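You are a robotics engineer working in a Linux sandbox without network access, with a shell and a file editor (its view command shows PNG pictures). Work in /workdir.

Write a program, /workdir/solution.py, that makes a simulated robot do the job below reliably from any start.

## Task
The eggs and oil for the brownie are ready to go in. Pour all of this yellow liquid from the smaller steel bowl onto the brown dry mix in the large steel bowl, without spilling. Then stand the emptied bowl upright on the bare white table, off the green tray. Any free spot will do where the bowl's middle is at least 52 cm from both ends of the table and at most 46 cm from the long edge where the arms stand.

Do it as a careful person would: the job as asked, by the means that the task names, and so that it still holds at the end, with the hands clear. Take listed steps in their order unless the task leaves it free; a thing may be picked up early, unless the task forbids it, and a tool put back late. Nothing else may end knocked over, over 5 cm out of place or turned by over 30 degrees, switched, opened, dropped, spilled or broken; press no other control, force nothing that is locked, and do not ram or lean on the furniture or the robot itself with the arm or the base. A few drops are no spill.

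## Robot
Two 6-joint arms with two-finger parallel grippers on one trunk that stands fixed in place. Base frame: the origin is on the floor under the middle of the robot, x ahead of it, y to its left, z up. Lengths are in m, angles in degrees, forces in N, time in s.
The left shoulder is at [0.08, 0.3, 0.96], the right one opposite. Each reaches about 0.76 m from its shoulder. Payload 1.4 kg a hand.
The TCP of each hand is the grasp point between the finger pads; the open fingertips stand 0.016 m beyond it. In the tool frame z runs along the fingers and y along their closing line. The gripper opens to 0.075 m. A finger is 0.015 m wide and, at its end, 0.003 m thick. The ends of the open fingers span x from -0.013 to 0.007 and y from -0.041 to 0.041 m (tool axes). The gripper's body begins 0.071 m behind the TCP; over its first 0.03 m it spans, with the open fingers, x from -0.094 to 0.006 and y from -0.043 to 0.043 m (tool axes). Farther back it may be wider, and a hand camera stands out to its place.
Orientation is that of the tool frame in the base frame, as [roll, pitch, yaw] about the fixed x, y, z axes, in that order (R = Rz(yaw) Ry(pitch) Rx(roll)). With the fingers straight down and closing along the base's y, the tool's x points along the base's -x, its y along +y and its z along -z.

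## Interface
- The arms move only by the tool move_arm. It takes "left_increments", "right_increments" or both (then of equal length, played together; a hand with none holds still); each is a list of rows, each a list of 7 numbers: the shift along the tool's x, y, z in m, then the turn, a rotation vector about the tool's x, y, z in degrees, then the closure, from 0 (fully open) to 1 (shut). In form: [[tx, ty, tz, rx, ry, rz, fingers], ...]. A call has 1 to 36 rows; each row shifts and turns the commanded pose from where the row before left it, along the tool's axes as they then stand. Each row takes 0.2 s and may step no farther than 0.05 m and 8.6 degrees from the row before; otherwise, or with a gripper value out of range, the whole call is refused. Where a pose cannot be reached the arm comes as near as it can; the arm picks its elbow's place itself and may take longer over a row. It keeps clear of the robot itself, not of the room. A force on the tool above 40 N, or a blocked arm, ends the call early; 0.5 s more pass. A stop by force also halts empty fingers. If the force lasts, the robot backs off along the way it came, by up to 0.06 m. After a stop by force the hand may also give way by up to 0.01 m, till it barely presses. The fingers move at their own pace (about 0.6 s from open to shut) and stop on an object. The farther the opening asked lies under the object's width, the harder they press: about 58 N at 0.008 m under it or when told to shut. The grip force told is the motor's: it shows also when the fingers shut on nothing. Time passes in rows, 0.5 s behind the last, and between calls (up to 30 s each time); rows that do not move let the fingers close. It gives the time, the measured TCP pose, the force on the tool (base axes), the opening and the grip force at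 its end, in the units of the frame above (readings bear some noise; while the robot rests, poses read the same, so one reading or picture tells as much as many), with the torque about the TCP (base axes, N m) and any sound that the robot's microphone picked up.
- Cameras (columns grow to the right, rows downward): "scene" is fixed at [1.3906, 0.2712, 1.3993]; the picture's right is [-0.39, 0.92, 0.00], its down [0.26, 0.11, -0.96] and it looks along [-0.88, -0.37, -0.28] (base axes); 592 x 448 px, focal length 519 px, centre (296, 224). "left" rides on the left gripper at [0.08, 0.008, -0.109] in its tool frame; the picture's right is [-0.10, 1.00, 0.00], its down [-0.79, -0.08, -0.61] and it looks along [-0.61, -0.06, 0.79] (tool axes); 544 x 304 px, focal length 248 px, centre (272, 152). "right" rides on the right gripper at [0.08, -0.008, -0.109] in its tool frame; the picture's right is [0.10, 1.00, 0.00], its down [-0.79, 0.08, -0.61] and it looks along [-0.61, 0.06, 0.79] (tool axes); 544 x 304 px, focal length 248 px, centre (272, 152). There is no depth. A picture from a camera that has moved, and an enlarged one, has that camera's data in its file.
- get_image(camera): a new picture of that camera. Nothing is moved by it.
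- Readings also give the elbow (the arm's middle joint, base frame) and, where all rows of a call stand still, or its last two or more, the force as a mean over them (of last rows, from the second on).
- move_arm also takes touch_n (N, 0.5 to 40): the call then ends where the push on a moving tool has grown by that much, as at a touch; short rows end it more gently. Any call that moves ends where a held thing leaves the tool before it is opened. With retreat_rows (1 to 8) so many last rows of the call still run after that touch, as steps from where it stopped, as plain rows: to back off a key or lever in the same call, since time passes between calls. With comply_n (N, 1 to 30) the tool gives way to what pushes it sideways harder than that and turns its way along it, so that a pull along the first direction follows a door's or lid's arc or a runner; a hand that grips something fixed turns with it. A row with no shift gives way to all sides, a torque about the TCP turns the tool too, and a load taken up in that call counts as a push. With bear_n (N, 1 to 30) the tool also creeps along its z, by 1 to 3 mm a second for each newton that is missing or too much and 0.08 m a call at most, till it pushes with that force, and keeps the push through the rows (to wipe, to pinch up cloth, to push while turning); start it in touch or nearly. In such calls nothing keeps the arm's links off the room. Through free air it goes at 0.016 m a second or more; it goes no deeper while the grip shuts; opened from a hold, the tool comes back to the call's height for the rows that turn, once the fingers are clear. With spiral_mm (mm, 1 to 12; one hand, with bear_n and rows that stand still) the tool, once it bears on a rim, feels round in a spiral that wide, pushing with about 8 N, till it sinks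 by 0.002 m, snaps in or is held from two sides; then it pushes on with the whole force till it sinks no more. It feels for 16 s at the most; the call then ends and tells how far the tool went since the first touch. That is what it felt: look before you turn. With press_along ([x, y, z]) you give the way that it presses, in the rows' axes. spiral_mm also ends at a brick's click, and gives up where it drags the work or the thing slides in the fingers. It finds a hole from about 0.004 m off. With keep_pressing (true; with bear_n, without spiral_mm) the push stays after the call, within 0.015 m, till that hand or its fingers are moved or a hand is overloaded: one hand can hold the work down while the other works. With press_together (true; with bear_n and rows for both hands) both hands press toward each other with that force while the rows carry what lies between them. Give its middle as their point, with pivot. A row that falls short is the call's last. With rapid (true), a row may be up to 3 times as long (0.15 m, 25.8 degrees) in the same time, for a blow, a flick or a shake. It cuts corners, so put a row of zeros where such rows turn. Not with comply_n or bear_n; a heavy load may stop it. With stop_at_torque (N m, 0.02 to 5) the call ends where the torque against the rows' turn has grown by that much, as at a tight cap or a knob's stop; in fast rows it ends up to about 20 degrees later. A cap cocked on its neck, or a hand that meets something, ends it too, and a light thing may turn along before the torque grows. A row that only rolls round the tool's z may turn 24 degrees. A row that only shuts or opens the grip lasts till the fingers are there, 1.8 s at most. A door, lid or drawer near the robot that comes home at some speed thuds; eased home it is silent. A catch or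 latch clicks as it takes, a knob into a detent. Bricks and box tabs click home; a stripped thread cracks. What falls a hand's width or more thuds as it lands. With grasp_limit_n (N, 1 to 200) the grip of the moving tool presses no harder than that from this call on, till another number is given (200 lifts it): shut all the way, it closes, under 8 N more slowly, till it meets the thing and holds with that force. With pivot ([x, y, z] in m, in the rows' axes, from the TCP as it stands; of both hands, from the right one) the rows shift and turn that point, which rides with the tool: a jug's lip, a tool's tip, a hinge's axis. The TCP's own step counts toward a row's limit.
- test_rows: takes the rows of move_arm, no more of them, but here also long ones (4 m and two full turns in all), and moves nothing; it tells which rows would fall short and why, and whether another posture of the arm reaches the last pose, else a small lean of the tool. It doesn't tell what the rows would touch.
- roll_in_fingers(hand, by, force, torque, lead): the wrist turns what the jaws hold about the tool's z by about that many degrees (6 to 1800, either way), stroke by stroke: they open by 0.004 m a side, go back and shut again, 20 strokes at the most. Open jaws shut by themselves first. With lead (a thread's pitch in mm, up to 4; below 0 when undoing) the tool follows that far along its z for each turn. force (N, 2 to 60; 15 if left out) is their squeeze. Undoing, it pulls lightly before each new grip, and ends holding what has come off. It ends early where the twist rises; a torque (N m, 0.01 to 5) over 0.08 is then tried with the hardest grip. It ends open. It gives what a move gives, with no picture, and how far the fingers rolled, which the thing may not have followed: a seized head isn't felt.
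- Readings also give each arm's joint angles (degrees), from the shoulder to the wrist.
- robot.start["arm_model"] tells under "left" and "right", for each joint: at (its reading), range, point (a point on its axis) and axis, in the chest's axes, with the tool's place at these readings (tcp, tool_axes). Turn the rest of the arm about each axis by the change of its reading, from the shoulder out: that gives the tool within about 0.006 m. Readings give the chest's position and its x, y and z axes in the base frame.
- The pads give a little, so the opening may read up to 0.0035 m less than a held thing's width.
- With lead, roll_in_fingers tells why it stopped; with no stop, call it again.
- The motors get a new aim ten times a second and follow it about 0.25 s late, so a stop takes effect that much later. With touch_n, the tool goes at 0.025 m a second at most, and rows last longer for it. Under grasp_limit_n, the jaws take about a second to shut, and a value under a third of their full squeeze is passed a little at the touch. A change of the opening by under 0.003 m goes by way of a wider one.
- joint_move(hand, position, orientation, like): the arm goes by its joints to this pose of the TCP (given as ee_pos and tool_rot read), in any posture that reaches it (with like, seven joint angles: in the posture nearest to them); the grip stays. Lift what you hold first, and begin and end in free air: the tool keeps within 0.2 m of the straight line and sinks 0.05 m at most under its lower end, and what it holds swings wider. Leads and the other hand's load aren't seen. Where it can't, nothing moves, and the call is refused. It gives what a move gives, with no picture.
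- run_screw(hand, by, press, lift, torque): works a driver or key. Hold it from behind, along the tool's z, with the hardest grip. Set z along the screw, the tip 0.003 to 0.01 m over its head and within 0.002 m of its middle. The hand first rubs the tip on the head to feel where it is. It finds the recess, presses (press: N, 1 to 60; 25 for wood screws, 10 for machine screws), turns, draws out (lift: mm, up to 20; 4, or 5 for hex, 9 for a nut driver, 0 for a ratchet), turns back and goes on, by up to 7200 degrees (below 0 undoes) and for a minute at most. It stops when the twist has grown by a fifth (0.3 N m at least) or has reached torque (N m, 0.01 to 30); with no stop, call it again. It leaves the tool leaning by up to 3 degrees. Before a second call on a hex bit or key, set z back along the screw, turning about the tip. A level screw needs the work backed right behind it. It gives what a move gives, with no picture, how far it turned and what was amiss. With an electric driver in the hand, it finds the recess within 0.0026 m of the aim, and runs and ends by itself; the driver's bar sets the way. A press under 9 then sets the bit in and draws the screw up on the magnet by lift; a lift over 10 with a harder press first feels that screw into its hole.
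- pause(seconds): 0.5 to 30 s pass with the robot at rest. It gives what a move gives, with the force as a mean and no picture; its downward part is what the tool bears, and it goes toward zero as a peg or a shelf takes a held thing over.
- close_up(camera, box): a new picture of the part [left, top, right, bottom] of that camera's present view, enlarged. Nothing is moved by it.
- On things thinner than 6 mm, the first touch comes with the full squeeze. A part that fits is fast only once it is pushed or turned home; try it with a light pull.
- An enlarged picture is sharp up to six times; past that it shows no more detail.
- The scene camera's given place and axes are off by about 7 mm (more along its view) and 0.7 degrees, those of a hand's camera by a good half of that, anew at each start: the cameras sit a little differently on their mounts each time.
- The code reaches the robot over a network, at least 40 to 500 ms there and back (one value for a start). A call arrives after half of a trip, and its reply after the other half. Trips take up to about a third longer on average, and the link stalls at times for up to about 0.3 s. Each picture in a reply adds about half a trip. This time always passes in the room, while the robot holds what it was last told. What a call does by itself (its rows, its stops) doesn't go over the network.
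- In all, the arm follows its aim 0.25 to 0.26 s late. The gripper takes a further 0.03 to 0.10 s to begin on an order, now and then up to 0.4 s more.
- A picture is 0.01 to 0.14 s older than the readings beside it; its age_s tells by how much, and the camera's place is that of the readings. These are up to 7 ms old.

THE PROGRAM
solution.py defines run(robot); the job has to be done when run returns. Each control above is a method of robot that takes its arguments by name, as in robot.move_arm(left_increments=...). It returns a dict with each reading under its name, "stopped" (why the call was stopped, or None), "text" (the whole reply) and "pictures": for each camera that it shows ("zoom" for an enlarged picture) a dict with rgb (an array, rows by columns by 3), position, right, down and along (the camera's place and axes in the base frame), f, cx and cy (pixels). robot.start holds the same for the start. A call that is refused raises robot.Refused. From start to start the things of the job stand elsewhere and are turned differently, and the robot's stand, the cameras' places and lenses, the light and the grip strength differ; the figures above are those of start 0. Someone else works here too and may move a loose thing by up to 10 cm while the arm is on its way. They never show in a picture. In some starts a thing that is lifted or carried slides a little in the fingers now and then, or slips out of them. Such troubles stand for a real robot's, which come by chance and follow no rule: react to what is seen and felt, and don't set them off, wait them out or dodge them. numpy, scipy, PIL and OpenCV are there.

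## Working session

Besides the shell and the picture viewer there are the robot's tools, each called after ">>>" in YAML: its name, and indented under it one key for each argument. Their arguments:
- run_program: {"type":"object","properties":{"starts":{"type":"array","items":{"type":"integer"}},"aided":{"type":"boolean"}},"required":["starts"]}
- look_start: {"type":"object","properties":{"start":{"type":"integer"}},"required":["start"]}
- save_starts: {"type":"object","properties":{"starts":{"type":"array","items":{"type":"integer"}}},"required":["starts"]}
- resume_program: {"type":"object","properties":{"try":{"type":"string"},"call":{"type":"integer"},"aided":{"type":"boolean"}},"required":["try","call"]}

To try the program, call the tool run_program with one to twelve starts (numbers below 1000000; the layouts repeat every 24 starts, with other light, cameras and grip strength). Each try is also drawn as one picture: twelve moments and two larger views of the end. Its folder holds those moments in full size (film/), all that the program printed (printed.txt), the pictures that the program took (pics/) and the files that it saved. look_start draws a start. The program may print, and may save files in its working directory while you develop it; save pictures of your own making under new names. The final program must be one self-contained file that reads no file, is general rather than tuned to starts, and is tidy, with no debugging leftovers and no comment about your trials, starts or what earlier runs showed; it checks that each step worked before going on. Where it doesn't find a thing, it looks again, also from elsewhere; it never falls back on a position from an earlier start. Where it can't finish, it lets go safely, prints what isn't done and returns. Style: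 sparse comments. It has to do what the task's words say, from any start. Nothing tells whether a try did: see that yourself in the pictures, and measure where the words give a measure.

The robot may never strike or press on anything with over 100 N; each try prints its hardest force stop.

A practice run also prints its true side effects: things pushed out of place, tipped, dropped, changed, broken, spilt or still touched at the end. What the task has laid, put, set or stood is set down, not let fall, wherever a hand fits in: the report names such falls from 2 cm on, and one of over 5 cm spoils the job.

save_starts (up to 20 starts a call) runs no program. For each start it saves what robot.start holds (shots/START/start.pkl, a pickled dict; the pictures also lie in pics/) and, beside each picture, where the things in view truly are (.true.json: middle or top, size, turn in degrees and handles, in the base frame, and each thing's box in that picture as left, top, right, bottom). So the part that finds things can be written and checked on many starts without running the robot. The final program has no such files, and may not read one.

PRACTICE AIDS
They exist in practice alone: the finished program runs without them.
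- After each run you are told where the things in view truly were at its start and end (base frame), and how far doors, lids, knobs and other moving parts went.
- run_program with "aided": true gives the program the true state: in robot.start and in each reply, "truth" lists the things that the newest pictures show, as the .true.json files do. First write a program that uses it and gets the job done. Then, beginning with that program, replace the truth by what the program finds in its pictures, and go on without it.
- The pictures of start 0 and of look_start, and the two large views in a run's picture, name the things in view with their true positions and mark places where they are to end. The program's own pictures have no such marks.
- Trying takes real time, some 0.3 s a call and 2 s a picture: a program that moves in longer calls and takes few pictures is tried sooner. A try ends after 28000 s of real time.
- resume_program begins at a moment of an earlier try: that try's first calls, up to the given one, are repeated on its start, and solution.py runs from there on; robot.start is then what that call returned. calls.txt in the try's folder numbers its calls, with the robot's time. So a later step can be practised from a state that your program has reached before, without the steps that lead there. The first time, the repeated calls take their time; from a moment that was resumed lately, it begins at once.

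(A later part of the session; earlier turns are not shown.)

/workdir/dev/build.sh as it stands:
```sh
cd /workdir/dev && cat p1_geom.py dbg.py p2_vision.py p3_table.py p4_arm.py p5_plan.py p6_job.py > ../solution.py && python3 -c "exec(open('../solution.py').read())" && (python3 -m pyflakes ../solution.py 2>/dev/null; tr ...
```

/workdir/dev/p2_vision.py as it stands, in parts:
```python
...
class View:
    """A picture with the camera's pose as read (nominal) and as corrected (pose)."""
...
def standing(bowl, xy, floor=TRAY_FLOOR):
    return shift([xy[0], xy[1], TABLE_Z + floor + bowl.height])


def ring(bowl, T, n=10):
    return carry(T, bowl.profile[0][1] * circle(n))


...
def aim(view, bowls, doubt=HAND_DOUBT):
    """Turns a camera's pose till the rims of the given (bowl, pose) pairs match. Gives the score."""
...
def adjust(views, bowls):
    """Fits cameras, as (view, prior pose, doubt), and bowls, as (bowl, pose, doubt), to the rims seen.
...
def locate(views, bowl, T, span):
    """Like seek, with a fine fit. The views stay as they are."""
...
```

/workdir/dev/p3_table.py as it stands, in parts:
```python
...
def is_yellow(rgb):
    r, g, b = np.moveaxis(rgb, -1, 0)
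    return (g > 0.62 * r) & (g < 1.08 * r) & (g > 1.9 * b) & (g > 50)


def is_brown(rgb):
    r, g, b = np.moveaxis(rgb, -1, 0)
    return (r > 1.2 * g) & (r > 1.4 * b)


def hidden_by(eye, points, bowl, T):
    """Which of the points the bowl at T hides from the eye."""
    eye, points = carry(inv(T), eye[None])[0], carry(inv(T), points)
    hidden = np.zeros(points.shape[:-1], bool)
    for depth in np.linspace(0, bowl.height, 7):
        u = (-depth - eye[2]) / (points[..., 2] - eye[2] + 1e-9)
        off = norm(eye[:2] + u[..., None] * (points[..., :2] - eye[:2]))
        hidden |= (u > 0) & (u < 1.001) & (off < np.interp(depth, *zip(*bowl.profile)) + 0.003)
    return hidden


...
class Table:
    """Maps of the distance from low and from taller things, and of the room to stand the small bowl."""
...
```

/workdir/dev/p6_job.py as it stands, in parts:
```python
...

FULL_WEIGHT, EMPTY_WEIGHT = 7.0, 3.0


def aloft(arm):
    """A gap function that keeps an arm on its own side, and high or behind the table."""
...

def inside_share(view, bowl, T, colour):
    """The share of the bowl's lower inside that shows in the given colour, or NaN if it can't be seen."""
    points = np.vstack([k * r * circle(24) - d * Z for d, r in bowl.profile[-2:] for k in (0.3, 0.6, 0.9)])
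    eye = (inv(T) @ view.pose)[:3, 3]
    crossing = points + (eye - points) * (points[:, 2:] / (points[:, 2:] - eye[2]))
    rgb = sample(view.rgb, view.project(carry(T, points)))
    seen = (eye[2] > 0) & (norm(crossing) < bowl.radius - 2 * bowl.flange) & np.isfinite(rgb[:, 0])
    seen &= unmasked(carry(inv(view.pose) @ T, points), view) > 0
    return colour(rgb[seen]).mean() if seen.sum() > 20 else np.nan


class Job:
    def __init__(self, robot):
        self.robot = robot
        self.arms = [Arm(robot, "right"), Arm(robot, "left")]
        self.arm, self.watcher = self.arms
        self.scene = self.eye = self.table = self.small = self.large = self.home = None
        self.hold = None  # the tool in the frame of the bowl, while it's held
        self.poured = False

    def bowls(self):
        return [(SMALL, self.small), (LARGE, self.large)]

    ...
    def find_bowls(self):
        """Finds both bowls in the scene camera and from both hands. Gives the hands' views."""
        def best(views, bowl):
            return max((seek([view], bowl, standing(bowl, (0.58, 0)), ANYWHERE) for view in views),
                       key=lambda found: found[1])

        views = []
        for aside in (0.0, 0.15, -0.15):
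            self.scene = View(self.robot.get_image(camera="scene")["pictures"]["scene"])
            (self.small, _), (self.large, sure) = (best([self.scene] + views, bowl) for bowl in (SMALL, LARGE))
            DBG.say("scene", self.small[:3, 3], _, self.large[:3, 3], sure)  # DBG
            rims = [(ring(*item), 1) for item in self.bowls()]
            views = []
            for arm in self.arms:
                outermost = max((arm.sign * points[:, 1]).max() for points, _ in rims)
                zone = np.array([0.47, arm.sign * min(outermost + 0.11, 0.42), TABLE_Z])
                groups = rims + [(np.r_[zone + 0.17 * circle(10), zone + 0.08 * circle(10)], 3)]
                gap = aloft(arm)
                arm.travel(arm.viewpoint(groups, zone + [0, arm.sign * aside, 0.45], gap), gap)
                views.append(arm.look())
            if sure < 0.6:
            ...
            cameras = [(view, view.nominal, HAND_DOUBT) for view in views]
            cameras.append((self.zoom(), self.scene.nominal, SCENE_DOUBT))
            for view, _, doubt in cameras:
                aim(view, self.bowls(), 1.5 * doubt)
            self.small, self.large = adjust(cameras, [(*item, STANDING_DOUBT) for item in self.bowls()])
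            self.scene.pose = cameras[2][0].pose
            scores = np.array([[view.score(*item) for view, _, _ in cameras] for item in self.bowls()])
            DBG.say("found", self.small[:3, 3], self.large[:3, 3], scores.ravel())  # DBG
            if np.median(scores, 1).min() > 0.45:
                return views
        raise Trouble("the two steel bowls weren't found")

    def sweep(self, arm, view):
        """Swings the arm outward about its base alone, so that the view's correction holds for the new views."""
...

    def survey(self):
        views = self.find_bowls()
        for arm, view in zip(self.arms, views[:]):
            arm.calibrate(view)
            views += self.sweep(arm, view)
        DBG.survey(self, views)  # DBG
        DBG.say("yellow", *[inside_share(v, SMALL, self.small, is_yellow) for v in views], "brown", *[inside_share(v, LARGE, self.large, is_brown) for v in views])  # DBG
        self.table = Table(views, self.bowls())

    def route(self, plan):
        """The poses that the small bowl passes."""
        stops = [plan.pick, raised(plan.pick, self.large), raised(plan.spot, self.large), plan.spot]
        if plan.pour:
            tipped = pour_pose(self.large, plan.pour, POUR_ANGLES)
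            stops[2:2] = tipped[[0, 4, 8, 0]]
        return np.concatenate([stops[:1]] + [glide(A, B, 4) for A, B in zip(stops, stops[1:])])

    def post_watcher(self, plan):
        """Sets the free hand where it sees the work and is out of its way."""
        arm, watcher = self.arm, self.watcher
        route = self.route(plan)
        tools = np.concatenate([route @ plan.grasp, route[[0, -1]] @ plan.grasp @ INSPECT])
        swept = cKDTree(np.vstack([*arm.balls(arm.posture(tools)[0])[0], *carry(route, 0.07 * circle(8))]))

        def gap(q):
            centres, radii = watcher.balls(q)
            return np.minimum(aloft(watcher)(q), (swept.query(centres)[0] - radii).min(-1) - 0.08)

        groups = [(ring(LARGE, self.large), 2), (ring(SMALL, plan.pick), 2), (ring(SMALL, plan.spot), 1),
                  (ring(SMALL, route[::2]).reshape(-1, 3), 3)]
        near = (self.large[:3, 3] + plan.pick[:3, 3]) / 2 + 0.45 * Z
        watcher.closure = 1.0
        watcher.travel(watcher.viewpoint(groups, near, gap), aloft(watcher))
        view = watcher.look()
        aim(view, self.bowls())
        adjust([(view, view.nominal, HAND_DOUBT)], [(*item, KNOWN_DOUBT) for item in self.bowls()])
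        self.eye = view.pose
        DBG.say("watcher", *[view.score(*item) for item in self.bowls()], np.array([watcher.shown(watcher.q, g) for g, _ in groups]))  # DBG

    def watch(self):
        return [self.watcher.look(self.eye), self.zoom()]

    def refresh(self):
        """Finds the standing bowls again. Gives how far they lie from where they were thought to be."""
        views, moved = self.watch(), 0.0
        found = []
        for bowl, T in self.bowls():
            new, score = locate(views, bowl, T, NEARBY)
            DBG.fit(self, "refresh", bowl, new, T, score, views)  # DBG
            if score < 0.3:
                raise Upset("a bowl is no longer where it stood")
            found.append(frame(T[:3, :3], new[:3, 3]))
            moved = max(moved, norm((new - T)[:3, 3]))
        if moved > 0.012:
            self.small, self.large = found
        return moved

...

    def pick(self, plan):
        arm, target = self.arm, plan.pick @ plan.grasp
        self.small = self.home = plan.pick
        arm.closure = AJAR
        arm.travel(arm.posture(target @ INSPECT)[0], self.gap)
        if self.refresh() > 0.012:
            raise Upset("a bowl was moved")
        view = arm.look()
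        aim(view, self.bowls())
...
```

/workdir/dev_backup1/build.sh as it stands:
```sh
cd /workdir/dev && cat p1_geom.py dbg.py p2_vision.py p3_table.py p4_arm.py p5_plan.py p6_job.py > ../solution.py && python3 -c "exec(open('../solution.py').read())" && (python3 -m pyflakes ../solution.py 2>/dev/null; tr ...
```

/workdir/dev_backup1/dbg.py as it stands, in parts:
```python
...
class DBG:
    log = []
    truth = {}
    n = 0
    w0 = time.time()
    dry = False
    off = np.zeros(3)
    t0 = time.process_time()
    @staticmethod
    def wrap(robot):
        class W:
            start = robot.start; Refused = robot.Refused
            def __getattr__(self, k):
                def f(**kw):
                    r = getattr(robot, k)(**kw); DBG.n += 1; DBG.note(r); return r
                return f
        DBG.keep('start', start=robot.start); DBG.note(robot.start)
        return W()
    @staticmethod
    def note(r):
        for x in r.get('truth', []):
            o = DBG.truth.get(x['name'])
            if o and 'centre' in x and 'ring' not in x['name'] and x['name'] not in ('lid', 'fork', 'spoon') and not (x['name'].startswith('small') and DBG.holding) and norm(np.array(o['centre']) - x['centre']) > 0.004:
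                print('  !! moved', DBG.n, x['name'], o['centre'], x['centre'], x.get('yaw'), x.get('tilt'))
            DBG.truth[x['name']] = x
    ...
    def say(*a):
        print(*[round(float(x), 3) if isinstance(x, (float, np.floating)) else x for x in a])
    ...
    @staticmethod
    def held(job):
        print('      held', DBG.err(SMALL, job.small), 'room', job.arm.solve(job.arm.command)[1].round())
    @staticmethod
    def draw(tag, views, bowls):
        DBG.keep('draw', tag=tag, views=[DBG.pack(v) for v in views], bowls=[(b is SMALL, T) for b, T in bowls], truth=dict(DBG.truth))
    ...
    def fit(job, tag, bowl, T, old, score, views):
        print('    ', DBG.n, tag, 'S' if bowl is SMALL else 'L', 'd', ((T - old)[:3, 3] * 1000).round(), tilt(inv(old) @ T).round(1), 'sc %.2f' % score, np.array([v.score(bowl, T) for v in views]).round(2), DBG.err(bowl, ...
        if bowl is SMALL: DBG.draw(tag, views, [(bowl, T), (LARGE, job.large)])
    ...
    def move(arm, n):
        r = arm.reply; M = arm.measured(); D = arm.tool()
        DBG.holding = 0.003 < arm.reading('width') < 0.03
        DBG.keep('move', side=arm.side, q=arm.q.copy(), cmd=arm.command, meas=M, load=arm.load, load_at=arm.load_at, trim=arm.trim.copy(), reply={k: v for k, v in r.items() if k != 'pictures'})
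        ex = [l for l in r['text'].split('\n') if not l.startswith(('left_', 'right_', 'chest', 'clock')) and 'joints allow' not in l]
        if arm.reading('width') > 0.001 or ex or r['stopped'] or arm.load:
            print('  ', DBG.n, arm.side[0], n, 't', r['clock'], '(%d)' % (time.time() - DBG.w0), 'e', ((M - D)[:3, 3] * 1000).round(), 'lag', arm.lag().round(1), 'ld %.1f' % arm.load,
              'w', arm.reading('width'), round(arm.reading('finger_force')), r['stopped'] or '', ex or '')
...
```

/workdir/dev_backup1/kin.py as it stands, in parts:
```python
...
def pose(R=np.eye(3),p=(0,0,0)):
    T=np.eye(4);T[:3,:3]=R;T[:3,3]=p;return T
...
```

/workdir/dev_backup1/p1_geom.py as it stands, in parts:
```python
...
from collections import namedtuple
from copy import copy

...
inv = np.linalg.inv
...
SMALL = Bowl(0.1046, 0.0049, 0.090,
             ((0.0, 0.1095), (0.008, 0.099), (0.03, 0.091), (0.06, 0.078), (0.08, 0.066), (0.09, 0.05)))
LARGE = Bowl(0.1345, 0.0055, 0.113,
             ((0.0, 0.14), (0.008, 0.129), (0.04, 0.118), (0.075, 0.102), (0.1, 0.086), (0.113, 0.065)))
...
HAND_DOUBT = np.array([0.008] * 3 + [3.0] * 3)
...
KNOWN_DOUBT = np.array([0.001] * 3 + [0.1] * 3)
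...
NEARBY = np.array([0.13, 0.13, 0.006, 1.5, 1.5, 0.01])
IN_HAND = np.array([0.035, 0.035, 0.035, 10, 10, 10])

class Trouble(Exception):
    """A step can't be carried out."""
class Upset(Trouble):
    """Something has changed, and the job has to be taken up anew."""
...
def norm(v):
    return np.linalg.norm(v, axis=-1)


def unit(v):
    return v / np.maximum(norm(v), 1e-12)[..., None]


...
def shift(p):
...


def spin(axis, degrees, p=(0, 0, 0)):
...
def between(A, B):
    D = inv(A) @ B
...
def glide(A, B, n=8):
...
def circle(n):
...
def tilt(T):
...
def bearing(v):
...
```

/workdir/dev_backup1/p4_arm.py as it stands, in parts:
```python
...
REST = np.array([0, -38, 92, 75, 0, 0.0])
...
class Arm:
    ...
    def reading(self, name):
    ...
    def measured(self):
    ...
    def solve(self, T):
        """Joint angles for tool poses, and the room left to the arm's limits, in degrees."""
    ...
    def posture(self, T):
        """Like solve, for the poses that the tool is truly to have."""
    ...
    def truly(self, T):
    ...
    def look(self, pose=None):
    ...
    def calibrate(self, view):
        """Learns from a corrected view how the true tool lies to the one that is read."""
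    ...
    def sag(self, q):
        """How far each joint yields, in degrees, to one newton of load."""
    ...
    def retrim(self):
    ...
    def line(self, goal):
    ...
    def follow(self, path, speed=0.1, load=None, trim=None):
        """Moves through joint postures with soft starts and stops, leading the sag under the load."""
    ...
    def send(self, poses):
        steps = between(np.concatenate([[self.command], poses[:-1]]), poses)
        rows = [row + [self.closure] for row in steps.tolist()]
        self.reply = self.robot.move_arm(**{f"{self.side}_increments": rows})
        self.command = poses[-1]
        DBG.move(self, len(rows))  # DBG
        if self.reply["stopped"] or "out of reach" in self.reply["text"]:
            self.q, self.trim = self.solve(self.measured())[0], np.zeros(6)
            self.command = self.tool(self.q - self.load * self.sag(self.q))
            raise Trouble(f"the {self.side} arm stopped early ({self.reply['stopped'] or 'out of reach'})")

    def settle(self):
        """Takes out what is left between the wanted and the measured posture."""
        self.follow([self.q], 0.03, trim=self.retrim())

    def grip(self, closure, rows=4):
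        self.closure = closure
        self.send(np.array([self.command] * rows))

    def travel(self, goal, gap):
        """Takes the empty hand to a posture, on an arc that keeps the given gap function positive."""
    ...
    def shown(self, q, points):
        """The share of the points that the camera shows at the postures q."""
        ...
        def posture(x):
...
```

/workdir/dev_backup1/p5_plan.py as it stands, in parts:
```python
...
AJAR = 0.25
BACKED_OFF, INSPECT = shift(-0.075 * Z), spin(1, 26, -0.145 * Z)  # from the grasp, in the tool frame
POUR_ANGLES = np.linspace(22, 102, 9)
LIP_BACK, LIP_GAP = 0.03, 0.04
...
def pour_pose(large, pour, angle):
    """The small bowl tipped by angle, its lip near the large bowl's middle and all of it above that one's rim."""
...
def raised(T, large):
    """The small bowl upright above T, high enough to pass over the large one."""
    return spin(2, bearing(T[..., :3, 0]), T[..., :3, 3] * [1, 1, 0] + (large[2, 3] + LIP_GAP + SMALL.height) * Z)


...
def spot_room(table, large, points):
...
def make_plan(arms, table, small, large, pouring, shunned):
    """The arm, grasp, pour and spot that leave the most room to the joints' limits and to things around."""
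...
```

View /tmp/a.png

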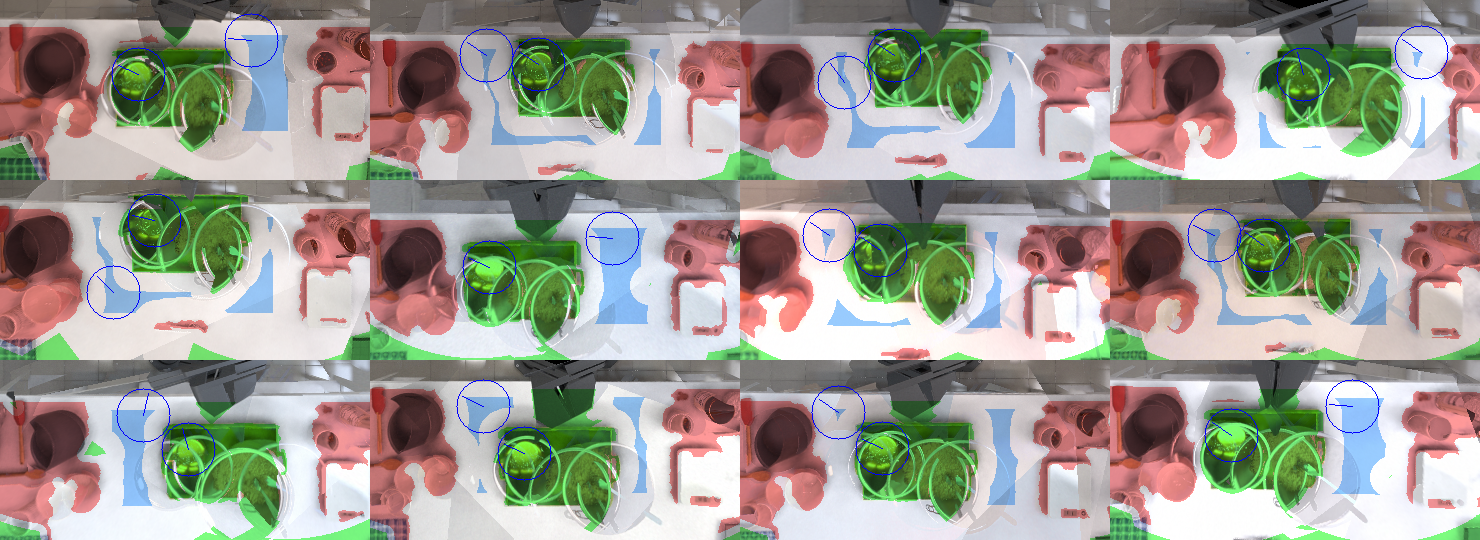

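```bash
cd /workdir/dev && python3 - <<'EOF'
s=open('p1_geom.py').read()
s=s.replace("IN_HAND = np.array([0.035, 0.035, 0.035, 10, 10, 10])","IN_HAND = np.array([0.035, 0.035, 0.035, 12, 12, 12])")
open('p1_geom.py','w').write(s)

s=open('p4_arm.py').read()
s=s.replace('''        self.reply = self.robot.move_arm(**{f"{self.side}_increments": rows})
        self.command = poses[-1]
        DBG.move(self, len(rows))  # DBG
        if self.reply["stopped"] or "out of reach" in self.reply["text"]:
            self.q, self.trim = self.solve(self.measured())[0], np.zeros(6)
            self.command = self.tool(self.q - self.load * self.sag(self.q))
            raise Trouble(f"the {self.side} arm stopped early ({self.reply['stopped'] or 'out of reach'})")
''','''        try:
            self.reply = self.robot.move_arm(**{f"{self.side}_increments": rows})
            fault = self.reply["stopped"] or ("out of reach" in self.reply["text"] and "out of reach")
        except self.robot.Refused as refusal:
            fault = refusal
        self.command = poses[-1]
        DBG.move(self, len(rows))  # DBG
        if fault:
            self.q, self.trim = self.solve(self.measured())[0], np.zeros(6)
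            self.load *= self.holds()
            self.command = self.tool(self.q - self.load * self.sag(self.q))
            raise Upset(f"the {self.side} arm stopped early ({fault})")

    def holds(self):
        return 0.002 < self.reading("width") < 0.03
''')
open('p4_arm.py','w').write(s)

s=open('p5_plan.py').read()
s=s.replace('''    return spin(2, bearing(T[..., :3, 0]), T[..., :3, 3] * [1, 1, 0] + (large[2, 3] + LIP_GAP + SMALL.height) * Z)
''','''    turn = bearing(T[..., :3, 0] + np.cross(T[..., :3, 1], Z))
    return spin(2, turn, T[..., :3, 3] * [1, 1, 0] + (large[2, 3] + LIP_GAP + SMALL.height) * Z)
''')
open('p5_plan.py','w').write(s)

s=open('p3_table.py').read()
a=s.index('def is_brown');b=s.index('def hidden_by')
s=s[:a]+s[b:]
open('p3_table.py','w').write(s)

s=open('p6_job.py').read()
s=s.replace('''def inside_share(view, bowl, T, colour):
    """The share of the bowl's lower inside that shows in the given colour, or NaN if it can't be seen."""
    points = np.vstack([k * r * circle(24) - d * Z for d, r in bowl.profile[-2:] for k in (0.3, 0.6, 0.9)])''','''def yellow_share(view, T):
    """The share of the small bowl's lower inside that shows yellow, or NaN if it can't be seen."""
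    points = np.vstack([k * r * circle(24) - d * Z for d, r in SMALL.profile[-2:] for k in (0.3, 0.6, 0.9)])''')
s=s.replace("norm(crossing) < bowl.radius - 2 * bowl.flange","norm(crossing) < SMALL.radius - 2 * SMALL.flange").replace("colour(rgb[seen])","is_yellow(rgb[seen])")
s=s.replace('''        self.poured = False
''','''        self.poured = self.at_bowl = False
        self.shunned = []
''')
s=s.replace('''        views = []
        for aside in (0.0, 0.15, -0.15):
            self.scene = View(self.robot.get_image(camera="scene")["pictures"]["scene"])
            (self.small, _), (self.large, sure) = (best([self.scene] + views, bowl) for bowl in (SMALL, LARGE))
            DBG.say("scene", self.small[:3, 3], _, self.large[:3, 3], sure)  # DBG
            rims = [(ring(*item), 1) for item in self.bowls()]
''','''        views, found = [], False
        for aside in (0.0, 0.0, 0.15, -0.15):
            if not found:
                self.scene = View(self.robot.get_image(camera="scene")["pictures"]["scene"])
                (self.small, _), (self.large, sure) = (best([self.scene] + views, bowl) for bowl in (SMALL, LARGE))
            DBG.say("scene", self.small[:3, 3], _, self.large[:3, 3], sure)  # DBG
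            guess, rims = self.small, [(ring(*item), 1) for item in self.bowls()]
''')
s=s.replace('''            if np.median(scores, 1).min() > 0.45:
''','''            found = np.median(scores, 1).min() > 0.45
            if found and norm((self.small - guess)[:3, 3]) < 0.08:
''')
a=s.index('    def survey(self)');b=s.index('    def route')
s=s[:a]+'''    def survey(self):
        views = self.find_bowls()
        for arm, view in zip(self.arms, views):
            arm.calibrate(view)
        if not self.poured:
            views += [more for arm, view in zip(self.arms, views) for more in self.sweep(arm, view)]
            DBG.survey(self, views)  # DBG
            self.table = Table(views, self.bowls())

'''+s[b:]
s=s.replace('''        watcher.closure = 1.0
''','')
s=s.replace('''np.array([watcher.shown(watcher.q, g) for g, _ in groups]))  # DBG
''','''np.array([watcher.shown(watcher.q, g) for g, _ in groups]))  # DBG
        if min(view.score(*item) for item in self.bowls()) < 0.3:
            raise Upset("a bowl is no longer where it stood")
''')
a=s.index('    def pick(self, plan)')
s=s[:a]+'''    def confirm(self):
        if self.refresh() > MOVED:
            raise Upset("a bowl was moved")

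    def approach(self, plan):
        arm, target = self.arm, plan.pick @ plan.grasp
        self.small = self.home = plan.pick
        arm.closure = AJAR
        arm.travel(arm.posture(target @ INSPECT)[0], self.gap)
        view = arm.look()
        self.confirm()
        aim(view, self.bowls())
        adjust([(view, view.nominal, HAND_DOUBT)], [(SMALL, self.small, KNOWN_DOUBT / 3),
                                                     (LARGE, self.large, 3 * KNOWN_DOUBT)])
        DBG.draw("inspect", [view], self.bowls())  # DBG
        if view.score(SMALL, self.small) < 0.35:
            self.shunned.append(bearing(plan.pick[:3, 0]))
            raise Upset("the hand doesn't see the rim")
        arm.calibrate(view)
        DBG.say("inspect", arm.drift, between(np.eye(4), arm.skew)[3:].round(1), *[view.score(*item) for item in self.bowls()])  # DBG
        self.at_bowl = True
        arm.follow(arm.line(target @ BACKED_OFF), 0.08)
        self.confirm()
        self.shunned.append(bearing(plan.pick[:3, 0]))
        arm.follow(arm.line(target), 0.05, trim=arm.retrim())
        arm.settle()
        self.confirm()

    def lift(self, plan):
        arm = self.arm
        arm.grip(1.0, 6)
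        if not 0.005 < arm.reading("width") < 0.015:
            raise Upset("the fingers missed the rim")
        self.hold = plan.grasp
        arm.load_at = (inv(plan.grasp) @ [0, 0, -0.06, 1])[:3]
        weight = EMPTY_WEIGHT if self.poured else FULL_WEIGHT
        away = unit((self.small - self.large)[:3, 3] * [1, 1, 0])
        rise = np.array([0.002, 0.008, 0.016, 0.03])
        self.bring(shift(rise[:, None] * (Z + 0.6 * away)) @ self.small, 0.04, weight * np.array([0.6, 1, 1, 1]), False)
        if tilt(self.gauge()) > 15:
            raise Upset("the bowl hangs askew in the fingers")
        self.bring(glide(self.small, raised(self.small, self.large)), 0.07)

    def bring(self, poses, speed, weight=None, retrim=True):
        """Carries the held bowl through the poses."""
        arm = self.arm
        path, room = arm.posture(poses @ self.hold)
        if room.min() < -12:
            raise Upset("the way is out of reach")
        arm.follow(path, speed, weight, arm.retrim() if retrim else None)
        self.small = poses[-1]
        DBG.held(self, room.min())  # DBG
        if not arm.holds():
            raise Upset("the bowl slipped out of the fingers")

    def gauge(self, views=None):
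        """Measures how the bowl hangs in the fingers. Gives its pose."""
        views = views or self.watch()
        tool = self.arm.truly(self.arm.measured())
        for span in (IN_HAND, 2 * IN_HAND):
            T, score = locate(views, SMALL, tool @ inv(self.hold), span)
            DBG.fit(self, "gauge", SMALL, T, tool @ inv(self.hold), score, views)  # DBG
            if score > 0.45:
                hold = inv(T) @ tool
                self.hold = spin(2, bearing(self.hold[:3, 3]) - bearing(hold[:3, 3])) @ hold
                break
        DBG.say("      hold", self.hold[:3, 3], self.hold[2, :3], "yellow", *[yellow_share(v, T) for v in views])  # DBG
        return tool @ inv(self.hold)

    def track_large(self, views):
        T, score = locate(views, LARGE, self.large, NEARBY)
        DBG.fit(self, "track", LARGE, T, self.large, score, views)  # DBG
        if score < 0.3:
            raise Upset("the large bowl is no longer where it stood")
        self.large = standing(LARGE, T[:2, 3])

    def pour(self, pour):
        def poses(angles):
            return pour_pose(self.large, pour, angles)

        views = self.watch()
        self.gauge(views)
        self.track_large(views)
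        self.bring(glide(self.small, poses(POUR_ANGLES)[0]), 0.06)
        for _ in range(3):
            for angles in np.split(POUR_ANGLES, [3, 5]):
                self.gauge()
                weights = np.minimum(np.interp(angles, [40, 80], [FULL_WEIGHT, EMPTY_WEIGHT]), self.arm.load)
                self.bring(poses(angles), 0.03, weights)
            self.robot.pause(seconds=8)
            self.bring(poses(POUR_ANGLES[::-1]), 0.1, retrim=False)
            views = self.watch()
            T = self.gauge(views)
            if not any(yellow_share(view, T) > 0.25 for view in views):
                self.poured = True
                return
        raise Trouble("liquid stays in the small bowl")

    def set_down(self, spot):
        self.bring(glide(self.small, raised(spot, self.large)), 0.09)
        self.gauge()
        self.bring(glide(self.small, shift(0.05 * Z) @ spot), 0.07)
        self.gauge()
        for _ in range(3):
            self.bring(glide(self.small, shift(0.004 * Z) @ spot), 0.04)
            self.bring(glide(self.small, shift(-0.004 * Z) @ spot), 0.02, 0.0, False)
            T = self.gauge()
            if T[2, 3] < spot[2, 3] + 0.012 and tilt(T) < 7:
                self.small, self.hold = spot, None
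                return
        raise Upset("the bowl doesn't come to stand")

    def let_go(self):
        arm = self.arm
        self.hold, self.at_bowl = None, False
        arm.grip(AJAR, 5)
        here = arm.truly(arm.tool())
        back = here @ BACKED_OFF
        arm.follow(arm.posture(np.r_[glide(here, back), glide(back, shift(0.07 * Z) @ back)])[0], 0.08, 0.0, np.zeros(6))

    def withdraw(self):
        """Stands a bowl that is still held where it came from, and takes the hand away."""
        arm = self.arm
        if self.hold is not None and arm.holds():
            T = self.gauge()
            self.bring(glide(T, raised(T, self.large)), 0.06, EMPTY_WEIGHT if self.poured else FULL_WEIGHT)
            self.set_down(self.home)
        if self.at_bowl:
            self.let_go()
        if arm.closure < 1:
            arm.travel(REST, self.gap)
            arm.closure = 1.0

    def placed(self):
        return self.poured and spot_room(self.table, self.large, self.small[:3, 3]) > -0.012

    def attempt(self):
        self.survey()
        if self.placed():
            return
        plan = make_plan(self.arms, self.table, self.small, self.large, not self.poured, self.shunned)
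        self.arm, self.watcher = sorted(self.arms, key=lambda arm: arm is not plan.arm)
        self.post_watcher(plan)
        self.approach(plan)
        if DBG.dry: raise Trouble("dry")  # DBG
        self.lift(plan)
        if plan.pour:
            self.pour(plan.pour)
        self.set_down(plan.spot)
        self.withdraw()
        self.refresh()
        DBG.say("placed", self.small[:3, 3], spot_room(self.table, self.large, self.small[:3, 3]))  # DBG
        if not self.placed():
            raise Upset("the bowl stands off the free spot")

    def work(self):
        """Gives None when the job is done, else what kept it from being done."""
        self.rise()
        for _ in range(ATTEMPTS):
            try:
                self.withdraw()
                return self.attempt()
            except Trouble as trouble:
                last = trouble
                if not isinstance(trouble, Upset):
                    break
                print(f"Taking the job up anew: {trouble}.")
        for _ in range(2):
            with suppress(Trouble):
                self.withdraw()
        return last


def run(robot):
    robot = DBG.wrap(robot)  # DBG
    import atexit, traceback  # DBG
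    job = Job(robot)
    job.work = DBG.guard(job.work)  # DBG
    trouble = job.work()
    if trouble:
        undone = "the emptied bowl isn't stood on the table" if job.poured else "the liquid isn't poured"
        print(f"Not done: {undone}, because {trouble}.")
    DBG.save()  # DBG
'''
s=s.replace("    import atexit, traceback  # DBG\n","")
s=s.replace("FULL_WEIGHT, EMPTY_WEIGHT = 7.0, 3.0\n","FULL_WEIGHT, EMPTY_WEIGHT = 7.0, 3.0\nMOVED = 0.012\nATTEMPTS = 6\n").replace("if moved > 0.012:","if moved > MOVED:")
open('p6_job.py','w').write(s)

s=open('p1_geom.py').read()
s=s.replace("from copy import copy","from contextlib import suppress\nfrom copy import copy")
open('p1_geom.py','w').write(s)
s=open('dbg.py').read()
s=s.replace("def held(job):","def held(job, least):").replace("job.arm.solve(job.arm.command)[1].round())","job.arm.solve(job.arm.command)[1].round(), least.round())")
s=s.replace('''    @staticmethod
    def save():''','''    @staticmethod
    def guard(f):
        def g():
            try: return f()
            except Exception:
                import traceback; print(traceback.format_exc()); return 'CRASH'
        return g
    @staticmethod
    def save():''')
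open('dbg.py','w').write(s)
EOF
bash build.sh; cat common.py | head -40; sed -n '/def refresh/,/def confirm/p' p6_job.py
```

```text
import json,pickle,numpy as np,cv2
from PIL import Image
def load(s):
    d=pickle.load(open(f'/workdir/shots/{s}/start.pkl','rb'))
    T={}
    for c in ['left','right','scene']:
        for x in json.load(open(f'/workdir/shots/{s}/pics/000_{c}.true.json'))['things']: T[x['name']]=x
    return d,T
def loadpic(f):
    p={k:(np.array(v) if isinstance(v,list) else v) for k,v in json.load(open(f.replace('.png','.json'))).items()}
    p['rgb']=np.array(Image.open(f).convert('RGB'))
    return p
def proj(p,X):
    d=np.asarray(X,float)-p['position']
    z=d@p['along']
    return np.stack([p['cx']+p['f']*(d@p['right'])/z,p['cy']+p['f']*(d@p['down'])/z],-1),z
def table(T):
    c=T['cake tin']['centre']; return np.array([c[0]+0.105,c[1]+0.535])
def mont(ims,n,out):
    w=max(i.shape[1] for i in ims);h=max(i.shape[0] for i in ims)
    W=np.zeros((h*((len(ims)+n-1)//n),w*n,3),np.uint8)
    for k,i in enumerate(ims):
        if i.ndim==2: i=np.dstack([i]*3)
        W[(k//n)*h:(k//n)*h+i.shape[0],(k%n)*w:(k%n)*w+i.shape[1]]=i
    Image.fromarray(W).save(out)
    def refresh(self):
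        """Finds the standing bowls again. Gives how far they lie from where they were thought to be."""
        views, moved = self.watch(), 0.0
        found = []
        for bowl, T in self.bowls():
            new, score = locate(views, bowl, T, NEARBY)
            DBG.fit(self, "refresh", bowl, new, T, score, views)  # DBG
            if score < 0.3:
                raise Upset("a bowl is no longer where it stood")
            found.append(frame(T[:3, :3], new[:3, 3]))
            moved = max(moved, norm((new - T)[:3, 3]))
        if moved > MOVED:
            self.small, self.large = found
        return moved

    def gap(self, q):
        """The room round the empty working hand."""
        (centres, radii), (others, other_radii) = self.arm.balls(q, AJAR), self.watcher.balls(self.watcher.q)
        apart = np.minimum((norm(centres[..., None, :] - others) - other_radii).min(-1) - 0.02,
                           bowl_gap(centres + self.arm.drift, SMALL, self.small))
        return np.minimum(arm_gap(self.arm, q, self.table, self.large), (apart - radii).min(-1))

    def confirm(self):
```

```bash
cd /workdir/dev && python3 - <<'EOF'
s=open('p6_job.py').read()
s=s.replace('''        self.hold = plan.grasp
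        arm.load_at''','''        self.shunned.pop()
        self.hold = plan.grasp
        arm.load_at''')
open('p6_job.py','w').write(s)
EOF
bash build.sh; tail -5 ../solution.py
```

```text
    trouble = job.work()
    if trouble:
        undone = "the emptied bowl isn't stood on the table" if job.poured else "the liquid isn't poured"
        print(f"Not done: {undone}, because {trouble}.")
    DBG.save()  # DBG
```

>>> run_program:
  starts: [55,65,49,69,60,58,70,64]
  aided: true

```text
start 55: the program ran to its end; ended at 231 s after 115 calls; force stops 0; side effects: none; picture: runs/011_start55/film.png
truly, at the start (base frame, m): small mixing bowl middle [0.518, -0.011, 0.95], turned 90.0 degrees; large mixing bowl middle [0.558, 0.234, 0.961], turned 90.0 degrees; white table top [0.62, 0.1, 0.9], turned 90.0 degrees; cake tin middle [0.515, -0.435, 0.937], turned 90.0 degrees; hazelnut dish middle [0.52, 0.595, 0.923], turned 90.0 degrees; silicone spatula middle [0.515, -0.595, 0.906], turned -178.0 degrees; fork middle [0.61, 0.293, 0.98], turned -111.0 degrees; cocoa tin middle [0.44, 0.7, 0.963], turned 75.0 degrees; serving tray middle [0.555, 0.122, 0.915], turned 90.0 degrees; lid middle [0.44, 0.7, 1.02], turned 75.0 degrees; cereal bowl middle [0.698, -0.347, 0.931], turned 90.0 degrees
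truly, at the end (base frame, m): small mixing bowl middle [0.489, -0.214, 0.946], turned 59.0 degrees; large mixing bowl middle [0.558, 0.234, 0.961], turned 90.0 degrees; white table top [0.62, 0.1, 0.9], turned 90.0 degrees; small hanging ring middle [0.453, -0.12, 0.961], turned to 90.4 degrees (shut 8.0, open 100.0); cake tin middle [0.515, -0.435, 0.937], turned 90.0 degrees; fork middle [0.609, 0.292, 0.979], turned -110.0 degrees; serving tray middle [0.555, 0.122, 0.915], turned 90.0 degrees
truly, parts that move: small hanging ring turns from 8 (shut) to 100 (open) degrees: 90 at the start, 88.9 to 91 on the way, 90.4 at the end; large hanging ring turns from 8 (shut) to 100 (open) degrees: 33.2 at the start, 33.2 to 34.8 on the way, 34.8 at the end; split ring turns from -70 (shut) to 70 (open) degrees: 0 at the start, 0 to 0 on the way, 0 at the end

start 65: the program ran to its end; ended at 336 s after 177 calls; force stops 0; side effects: big bowl was pushed out of place; big bowl is still touched; egg bowl is still touched; picture: runs/011_start65/film.png
truly, at the start (base frame, m): small mixing bowl middle [0.582, -0.031, 0.95], turned 90.0 degrees; large mixing bowl middle [0.622, 0.214, 0.961], turned 90.0 degrees; white table top [0.62, 0.0, 0.9], turned 90.0 degrees; cake tin middle [0.515, -0.535, 0.937], turned 90.0 degrees; serving tray middle [0.619, 0.102, 0.915], turned 90.0 degrees; fork middle [0.674, 0.273, 0.98], turned -111.0 degrees; cereal bowl middle [0.698, -0.447, 0.931], turned 90.0 degrees; silicone spatula middle [0.515, -0.695, 0.906], turned -178.0 degrees
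truly, at the end (base frame, m): small mixing bowl middle [0.592, -0.049, 0.997], turned 85.0 degrees; large mixing bowl middle [0.575, 0.184, 0.961], turned 131.0 degrees; white table top [0.62, 0.0, 0.9], turned 90.0 degrees; small hanging ring middle [0.516, 0.021, 0.998], turned to 83.5 degrees (shut 8.0, open 100.0); serving tray middle [0.619, 0.103, 0.915], turned 90.0 degrees; fork middle [0.567, 0.255, 0.977], turned -62.0 degrees; large hanging ring middle [0.723, 0.181, 0.99], turned to 39.6 degrees (shut 8.0, open 100.0); split ring middle [0.734, 0.187, 0.97], turned to -0.1 degrees (shut -70.0, open 70.0); cereal bowl middle [0.698, -0.447, 0.931], turned 90.0 degrees
truly, parts that move: small hanging ring turns from 8 (shut) to 100 (open) degrees: 90 at the start, 82 to 90 on the way, 83.5 at the end; large hanging ring turns from 8 (shut) to 100 (open) degrees: 33.2 at the start, 33.2 to 39.6 on the way, 39.6 at the end; split ring turns from -70 (shut) to 70 (open) degrees: 0 at the start, -0.1 to 0 on the way, -0.1 at the end

start 49: the program ran to its end; ended at 461 s after 199 calls; force stops 0; side effects: none; picture: runs/011_start49/film.png
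truly, at the start (base frame, m): small mixing bowl middle [0.532, -0.23, 0.95], turned 90.0 degrees; large mixing bowl middle [0.572, 0.015, 0.961], turned 90.0 degrees; cake tin middle [0.465, -0.535, 0.937], turned 90.0 degrees; hazelnut dish middle [0.47, 0.495, 0.923], turned 90.0 degrees; lid middle [0.39, 0.6, 1.02], turned 75.0 degrees; cocoa tin middle [0.39, 0.6, 0.963], turned 75.0 degrees; silicone spatula middle [0.465, -0.695, 0.906], turned -178.0 degrees; small hanging ring middle [0.453, -0.168, 0.965], turned to 90.0 degrees (shut 8.0, open 100.0); fork middle [0.624, 0.074, 0.98], turned -111.0 degrees; cereal bowl middle [0.648, -0.447, 0.931], turned 90.0 degrees; sugar jar middle [0.4, 0.72, 0.982], turned 90.0 degrees; whisk middle [0.475, -0.79, 0.927], turned 168.0 degrees
truly, at the end (base frame, m): small mixing bowl middle [0.607, -0.232, 0.95], turned 113.0 degrees; large mixing bowl middle [0.574, 0.016, 0.961], turned 92.0 degrees; white table top [0.57, 0.0, 0.9], turned 90.0 degrees; small hanging ring middle [0.509, -0.206, 0.965], turned to 86.4 degrees (shut 8.0, open 100.0); cake tin middle [0.465, -0.535, 0.937], turned 90.0 degrees
truly, parts that move: small hanging ring turns from 8 (shut) to 100 (open) degrees: 90 at the start, 71.2 to 90.6 on the way, 86.4 at the end; large hanging ring turns from 8 (shut) to 100 (open) degrees: 33.2 at the start, 33.2 to 35.5 on the way, 35.5 at the end; split ring turns from -70 (shut) to 70 (open) degrees: 0 at the start, 0 to 0 on the way, 0 at the end

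start 69: the program ran to its end; ended at 157 s after 88 calls; force stops 0; side effects: cake tin was pushed out of place; egg bowl is still touched; picture: runs/011_start69/film.png
truly, at the start (base frame, m): small mixing bowl middle [0.582, -0.207, 0.95], turned 90.0 degrees; large mixing bowl middle [0.622, 0.038, 0.961], turned 90.0 degrees; hazelnut dish middle [0.52, 0.445, 0.923], turned 90.0 degrees; cake tin middle [0.515, -0.585, 0.937], turned 90.0 degrees; serving tray middle [0.619, -0.074, 0.915], turned 90.0 degrees; fork middle [0.674, 0.097, 0.98], turned -111.0 degrees; cereal bowl middle [0.698, -0.497, 0.931], turned 90.0 degrees
truly, at the end (base frame, m): small mixing bowl middle [0.377, -0.516, 0.956], turned 115.0 degrees; large mixing bowl middle [0.622, 0.038, 0.961], turned 90.0 degrees; cake tin middle [0.539, -0.643, 0.937], turned 109.0 degrees; small hanging ring middle [0.278, -0.496, 0.976], turned to 85.4 degrees (shut 8.0, open 100.0); silicone spatula middle [0.515, -0.749, 0.906], turned 175.0 degrees; whisk middle [0.525, -0.84, 0.927], turned 168.0 degrees; cereal bowl middle [0.698, -0.497, 0.931], turned 90.0 degrees; wooden spoon middle [0.695, -0.795, 0.908], turned 93.0 degrees; oil dish middle [0.8, -0.66, 0.923], turned 90.0 degrees; lid middle [0.44, 0.55, 1.02], turned 75.0 degrees
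truly, parts that move: small hanging ring turns from 8 (shut) to 100 (open) degrees: 90 at the start, 49.3 to 90 on the way, 85.4 at the end; large hanging ring turns from 8 (shut) to 100 (open) degrees: 33.2 at the start, 33.2 to 34.2 on the way, 34.2 at the end; split ring turns from -70 (shut) to 70 (open) degrees: 0 at the start, 0 to 0 on the way, 0 at the end

start 60: the program ran to its end; ended at 173 s after 66 calls; force stops 0; side effects: egg bowl was dropped, not set down; picture: runs/011_start60/film.png
truly, at the start (base frame, m): small mixing bowl middle [0.508, -0.211, 0.95], turned 90.0 degrees; large mixing bowl middle [0.548, 0.034, 0.961], turned 90.0 degrees; white table top [0.62, -0.1, 0.9], turned 90.0 degrees; hazelnut dish middle [0.52, 0.395, 0.923], turned 90.0 degrees; cocoa tin middle [0.44, 0.5, 0.963], turned 75.0 degrees; serving tray middle [0.545, -0.078, 0.915], turned 90.0 degrees; fork middle [0.6, 0.093, 0.98], turned -111.0 degrees; cake tin middle [0.515, -0.635, 0.937], turned 90.0 degrees; large hanging ring middle [0.658, -0.067, 0.992], turned to 33.2 degrees (shut 8.0, open 100.0); split ring middle [0.672, -0.071, 0.973], turned to 0.0 degrees (shut -70.0, open 70.0)
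truly, at the end (base frame, m): small mixing bowl middle [0.525, -0.26, 0.966], turned 113.0 degrees; large mixing bowl middle [0.548, 0.032, 0.961], turned 90.0 degrees; white table top [0.62, -0.1, 0.9], turned 90.0 degrees; small hanging ring middle [0.423, -0.226, 0.968], turned to 70.6 degrees (shut 8.0, open 100.0); fork middle [0.599, 0.091, 0.98], turned -111.0 degrees; serving tray middle [0.545, -0.08, 0.915], turned 90.0 degrees; large hanging ring middle [0.658, -0.068, 0.992], turned to 33.5 degrees (shut 8.0, open 100.0); split ring middle [0.672, -0.073, 0.973], turned to 0.0 degrees (shut -70.0, open 70.0)
truly, parts that move: large hanging ring turns from 8 (shut) to 100 (open) degrees: 33.2 at the start, 33.2 to 33.5 on the way, 33.5 at the end; split ring turns from -70 (shut) to 70 (open) degrees: 0 at the start, 0 to 0 on the way, 0 at the end; small hanging ring turns from 8 (shut) to 100 (open) degrees: 90 at the start, 70.5 to 90.3 on the way, 70.6 at the end

start 58: the program ran to its end; ended at 150 s after 66 calls; force stops 0; side effects: none; picture: runs/011_start58/film.png
truly, at the start (base frame, m): small mixing bowl middle [0.387, -0.161, 0.95], turned 90.0 degrees; large mixing bowl middle [0.427, 0.084, 0.961], turned 90.0 degrees; white table top [0.57, -0.05, 0.9], turned 90.0 degrees; fork middle [0.479, 0.143, 0.98], turned -111.0 degrees; hazelnut dish middle [0.47, 0.445, 0.923], turned 90.0 degrees; lid middle [0.39, 0.55, 1.02], turned 75.0 degrees; cocoa tin middle [0.39, 0.55, 0.963], turned 75.0 degrees; cake tin middle [0.465, -0.585, 0.937], turned 90.0 degrees; silicone spatula middle [0.465, -0.745, 0.906], turned -178.0 degrees; serving tray middle [0.424, -0.028, 0.915], turned 90.0 degrees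; large hanging ring middle [0.537, -0.017, 0.992], turned to 33.2 degrees (shut 8.0, open 100.0); split ring middle [0.551, -0.021, 0.973], turned to 0.0 degrees (shut -70.0, open 70.0); cereal bowl middle [0.648, -0.497, 0.931], turned 90.0 degrees; spoon middle [0.515, 0.65, 0.909], turned 98.0 degrees
truly, at the end (base frame, m): small mixing bowl middle [0.528, -0.358, 0.946], turned 54.0 degrees; large mixing bowl middle [0.427, 0.084, 0.961], turned 90.0 degrees; white table top [0.57, -0.05, 0.9], turned 90.0 degrees; small hanging ring middle [0.5, -0.256, 0.962], turned to 71.7 degrees (shut 8.0, open 100.0); fork middle [0.478, 0.143, 0.98], turned -111.0 degrees; serving tray middle [0.424, -0.028, 0.915], turned 90.0 degrees; large hanging ring middle [0.537, -0.017, 0.992], turned to 34.3 degrees (shut 8.0, open 100.0); cake tin middle [0.465, -0.585, 0.937], turned 90.0 degrees
truly, parts that move: large hanging ring turns from 8 (shut) to 100 (open) degrees: 33.2 at the start, 33.2 to 34.3 on the way, 34.3 at the end; split ring turns from -70 (shut) to 70 (open) degrees: 0 at the start, 0 to 0 on the way, 0 at the end; small hanging ring turns from 8 (shut) to 100 (open) degrees: 90 at the start, 14.9 to 92 on the way, 71.7 at the end

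start 70: the program ran to its end; ended at 352 s after 142 calls; force stops 0; side effects: none; picture: runs/011_start70/film.png
truly, at the start (base frame, m): small mixing bowl middle [0.532, -0.298, 0.95], turned 90.0 degrees; large mixing bowl middle [0.572, -0.053, 0.961], turned 90.0 degrees; hazelnut dish middle [0.47, 0.445, 0.923], turned 90.0 degrees; lid middle [0.39, 0.55, 1.02], turned 75.0 degrees; cocoa tin middle [0.39, 0.55, 0.963], turned 75.0 degrees; cake tin middle [0.465, -0.585, 0.937], turned 90.0 degrees; silicone spatula middle [0.465, -0.745, 0.906], turned -178.0 degrees; cereal bowl middle [0.648, -0.497, 0.931], turned 90.0 degrees; fork middle [0.624, 0.006, 0.98], turned -111.0 degrees; spoon middle [0.515, 0.65, 0.909], turned 98.0 degrees
truly, at the end (base frame, m): small mixing bowl middle [0.395, 0.162, 0.946], turned 128.0 degrees; large mixing bowl middle [0.574, -0.054, 0.961], turned 89.0 degrees; cake tin middle [0.465, -0.585, 0.937], turned 90.0 degrees
truly, parts that move: small hanging ring turns from 8 (shut) to 100 (open) degrees: 90 at the start, 50.8 to 97.7 on the way, 96.4 at the end; large hanging ring turns from 8 (shut) to 100 (open) degrees: 33.2 at the start, 33.2 to 35.4 on the way, 35.4 at the end; split ring turns from -70 (shut) to 70 (open) degrees: 0 at the start, 0 to 0 on the way, 0 at the end

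start 64: the program ran to its end; ended at 268 s after 133 calls; force stops 0; side effects: egg bowl is still touched; picture: runs/011_start64/film.png
truly, at the start (base frame, m): small mixing bowl middle [0.532, -0.214, 0.95], turned 90.0 degrees; large mixing bowl middle [0.572, 0.031, 0.961], turned 90.0 degrees; cake tin middle [0.465, -0.535, 0.937], turned 90.0 degrees; hazelnut dish middle [0.47, 0.495, 0.923], turned 90.0 degrees; cocoa tin middle [0.39, 0.6, 0.963], turned 75.0 degrees; silicone spatula middle [0.465, -0.695, 0.906], turned -178.0 degrees; fork middle [0.624, 0.09, 0.98], turned -111.0 degrees; small hanging ring middle [0.453, -0.152, 0.965], turned to 90.0 degrees (shut 8.0, open 100.0); cereal bowl middle [0.648, -0.447, 0.931], turned 90.0 degrees; whisk middle [0.475, -0.79, 0.927], turned 168.0 degrees
truly, at the end (base frame, m): small mixing bowl middle [0.524, -0.214, 1.05], turned 136.0 degrees; large mixing bowl middle [0.572, 0.031, 0.961], turned 89.0 degrees; small hanging ring middle [0.424, -0.227, 1.065], turned to 86.5 degrees (shut 8.0, open 100.0); cereal bowl middle [0.648, -0.447, 0.931], turned 90.0 degrees; serving tray middle [0.569, -0.081, 0.915], turned 90.0 degrees; large hanging ring middle [0.68, -0.071, 0.991], turned to 35.7 degrees (shut 8.0, open 100.0); cake tin middle [0.465, -0.535, 0.937], turned 90.0 degrees; split ring middle [0.693, -0.075, 0.972], turned to 0.0 degrees (shut -70.0, open 70.0); oil dish middle [0.75, -0.61, 0.923], turned 90.0 degrees; fork middle [0.623, 0.089, 0.979], turned -111.0 degrees; silicone spatula middle [0.465, -0.695, 0.906], turned -178.0 degrees
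truly, parts that move: small hanging ring turns from 8 (shut) to 100 (open) degrees: 90 at the start, 49.5 to 92.4 on the way, 86.5 at the end; large hanging ring turns from 8 (shut) to 100 (open) degrees: 33.2 at the start, 33.2 to 35.7 on the way, 35.7 at the end; split ring turns from -70 (shut) to 70 (open) degrees: 0 at the start, 0 to 0 on the way, 0 at the end
```

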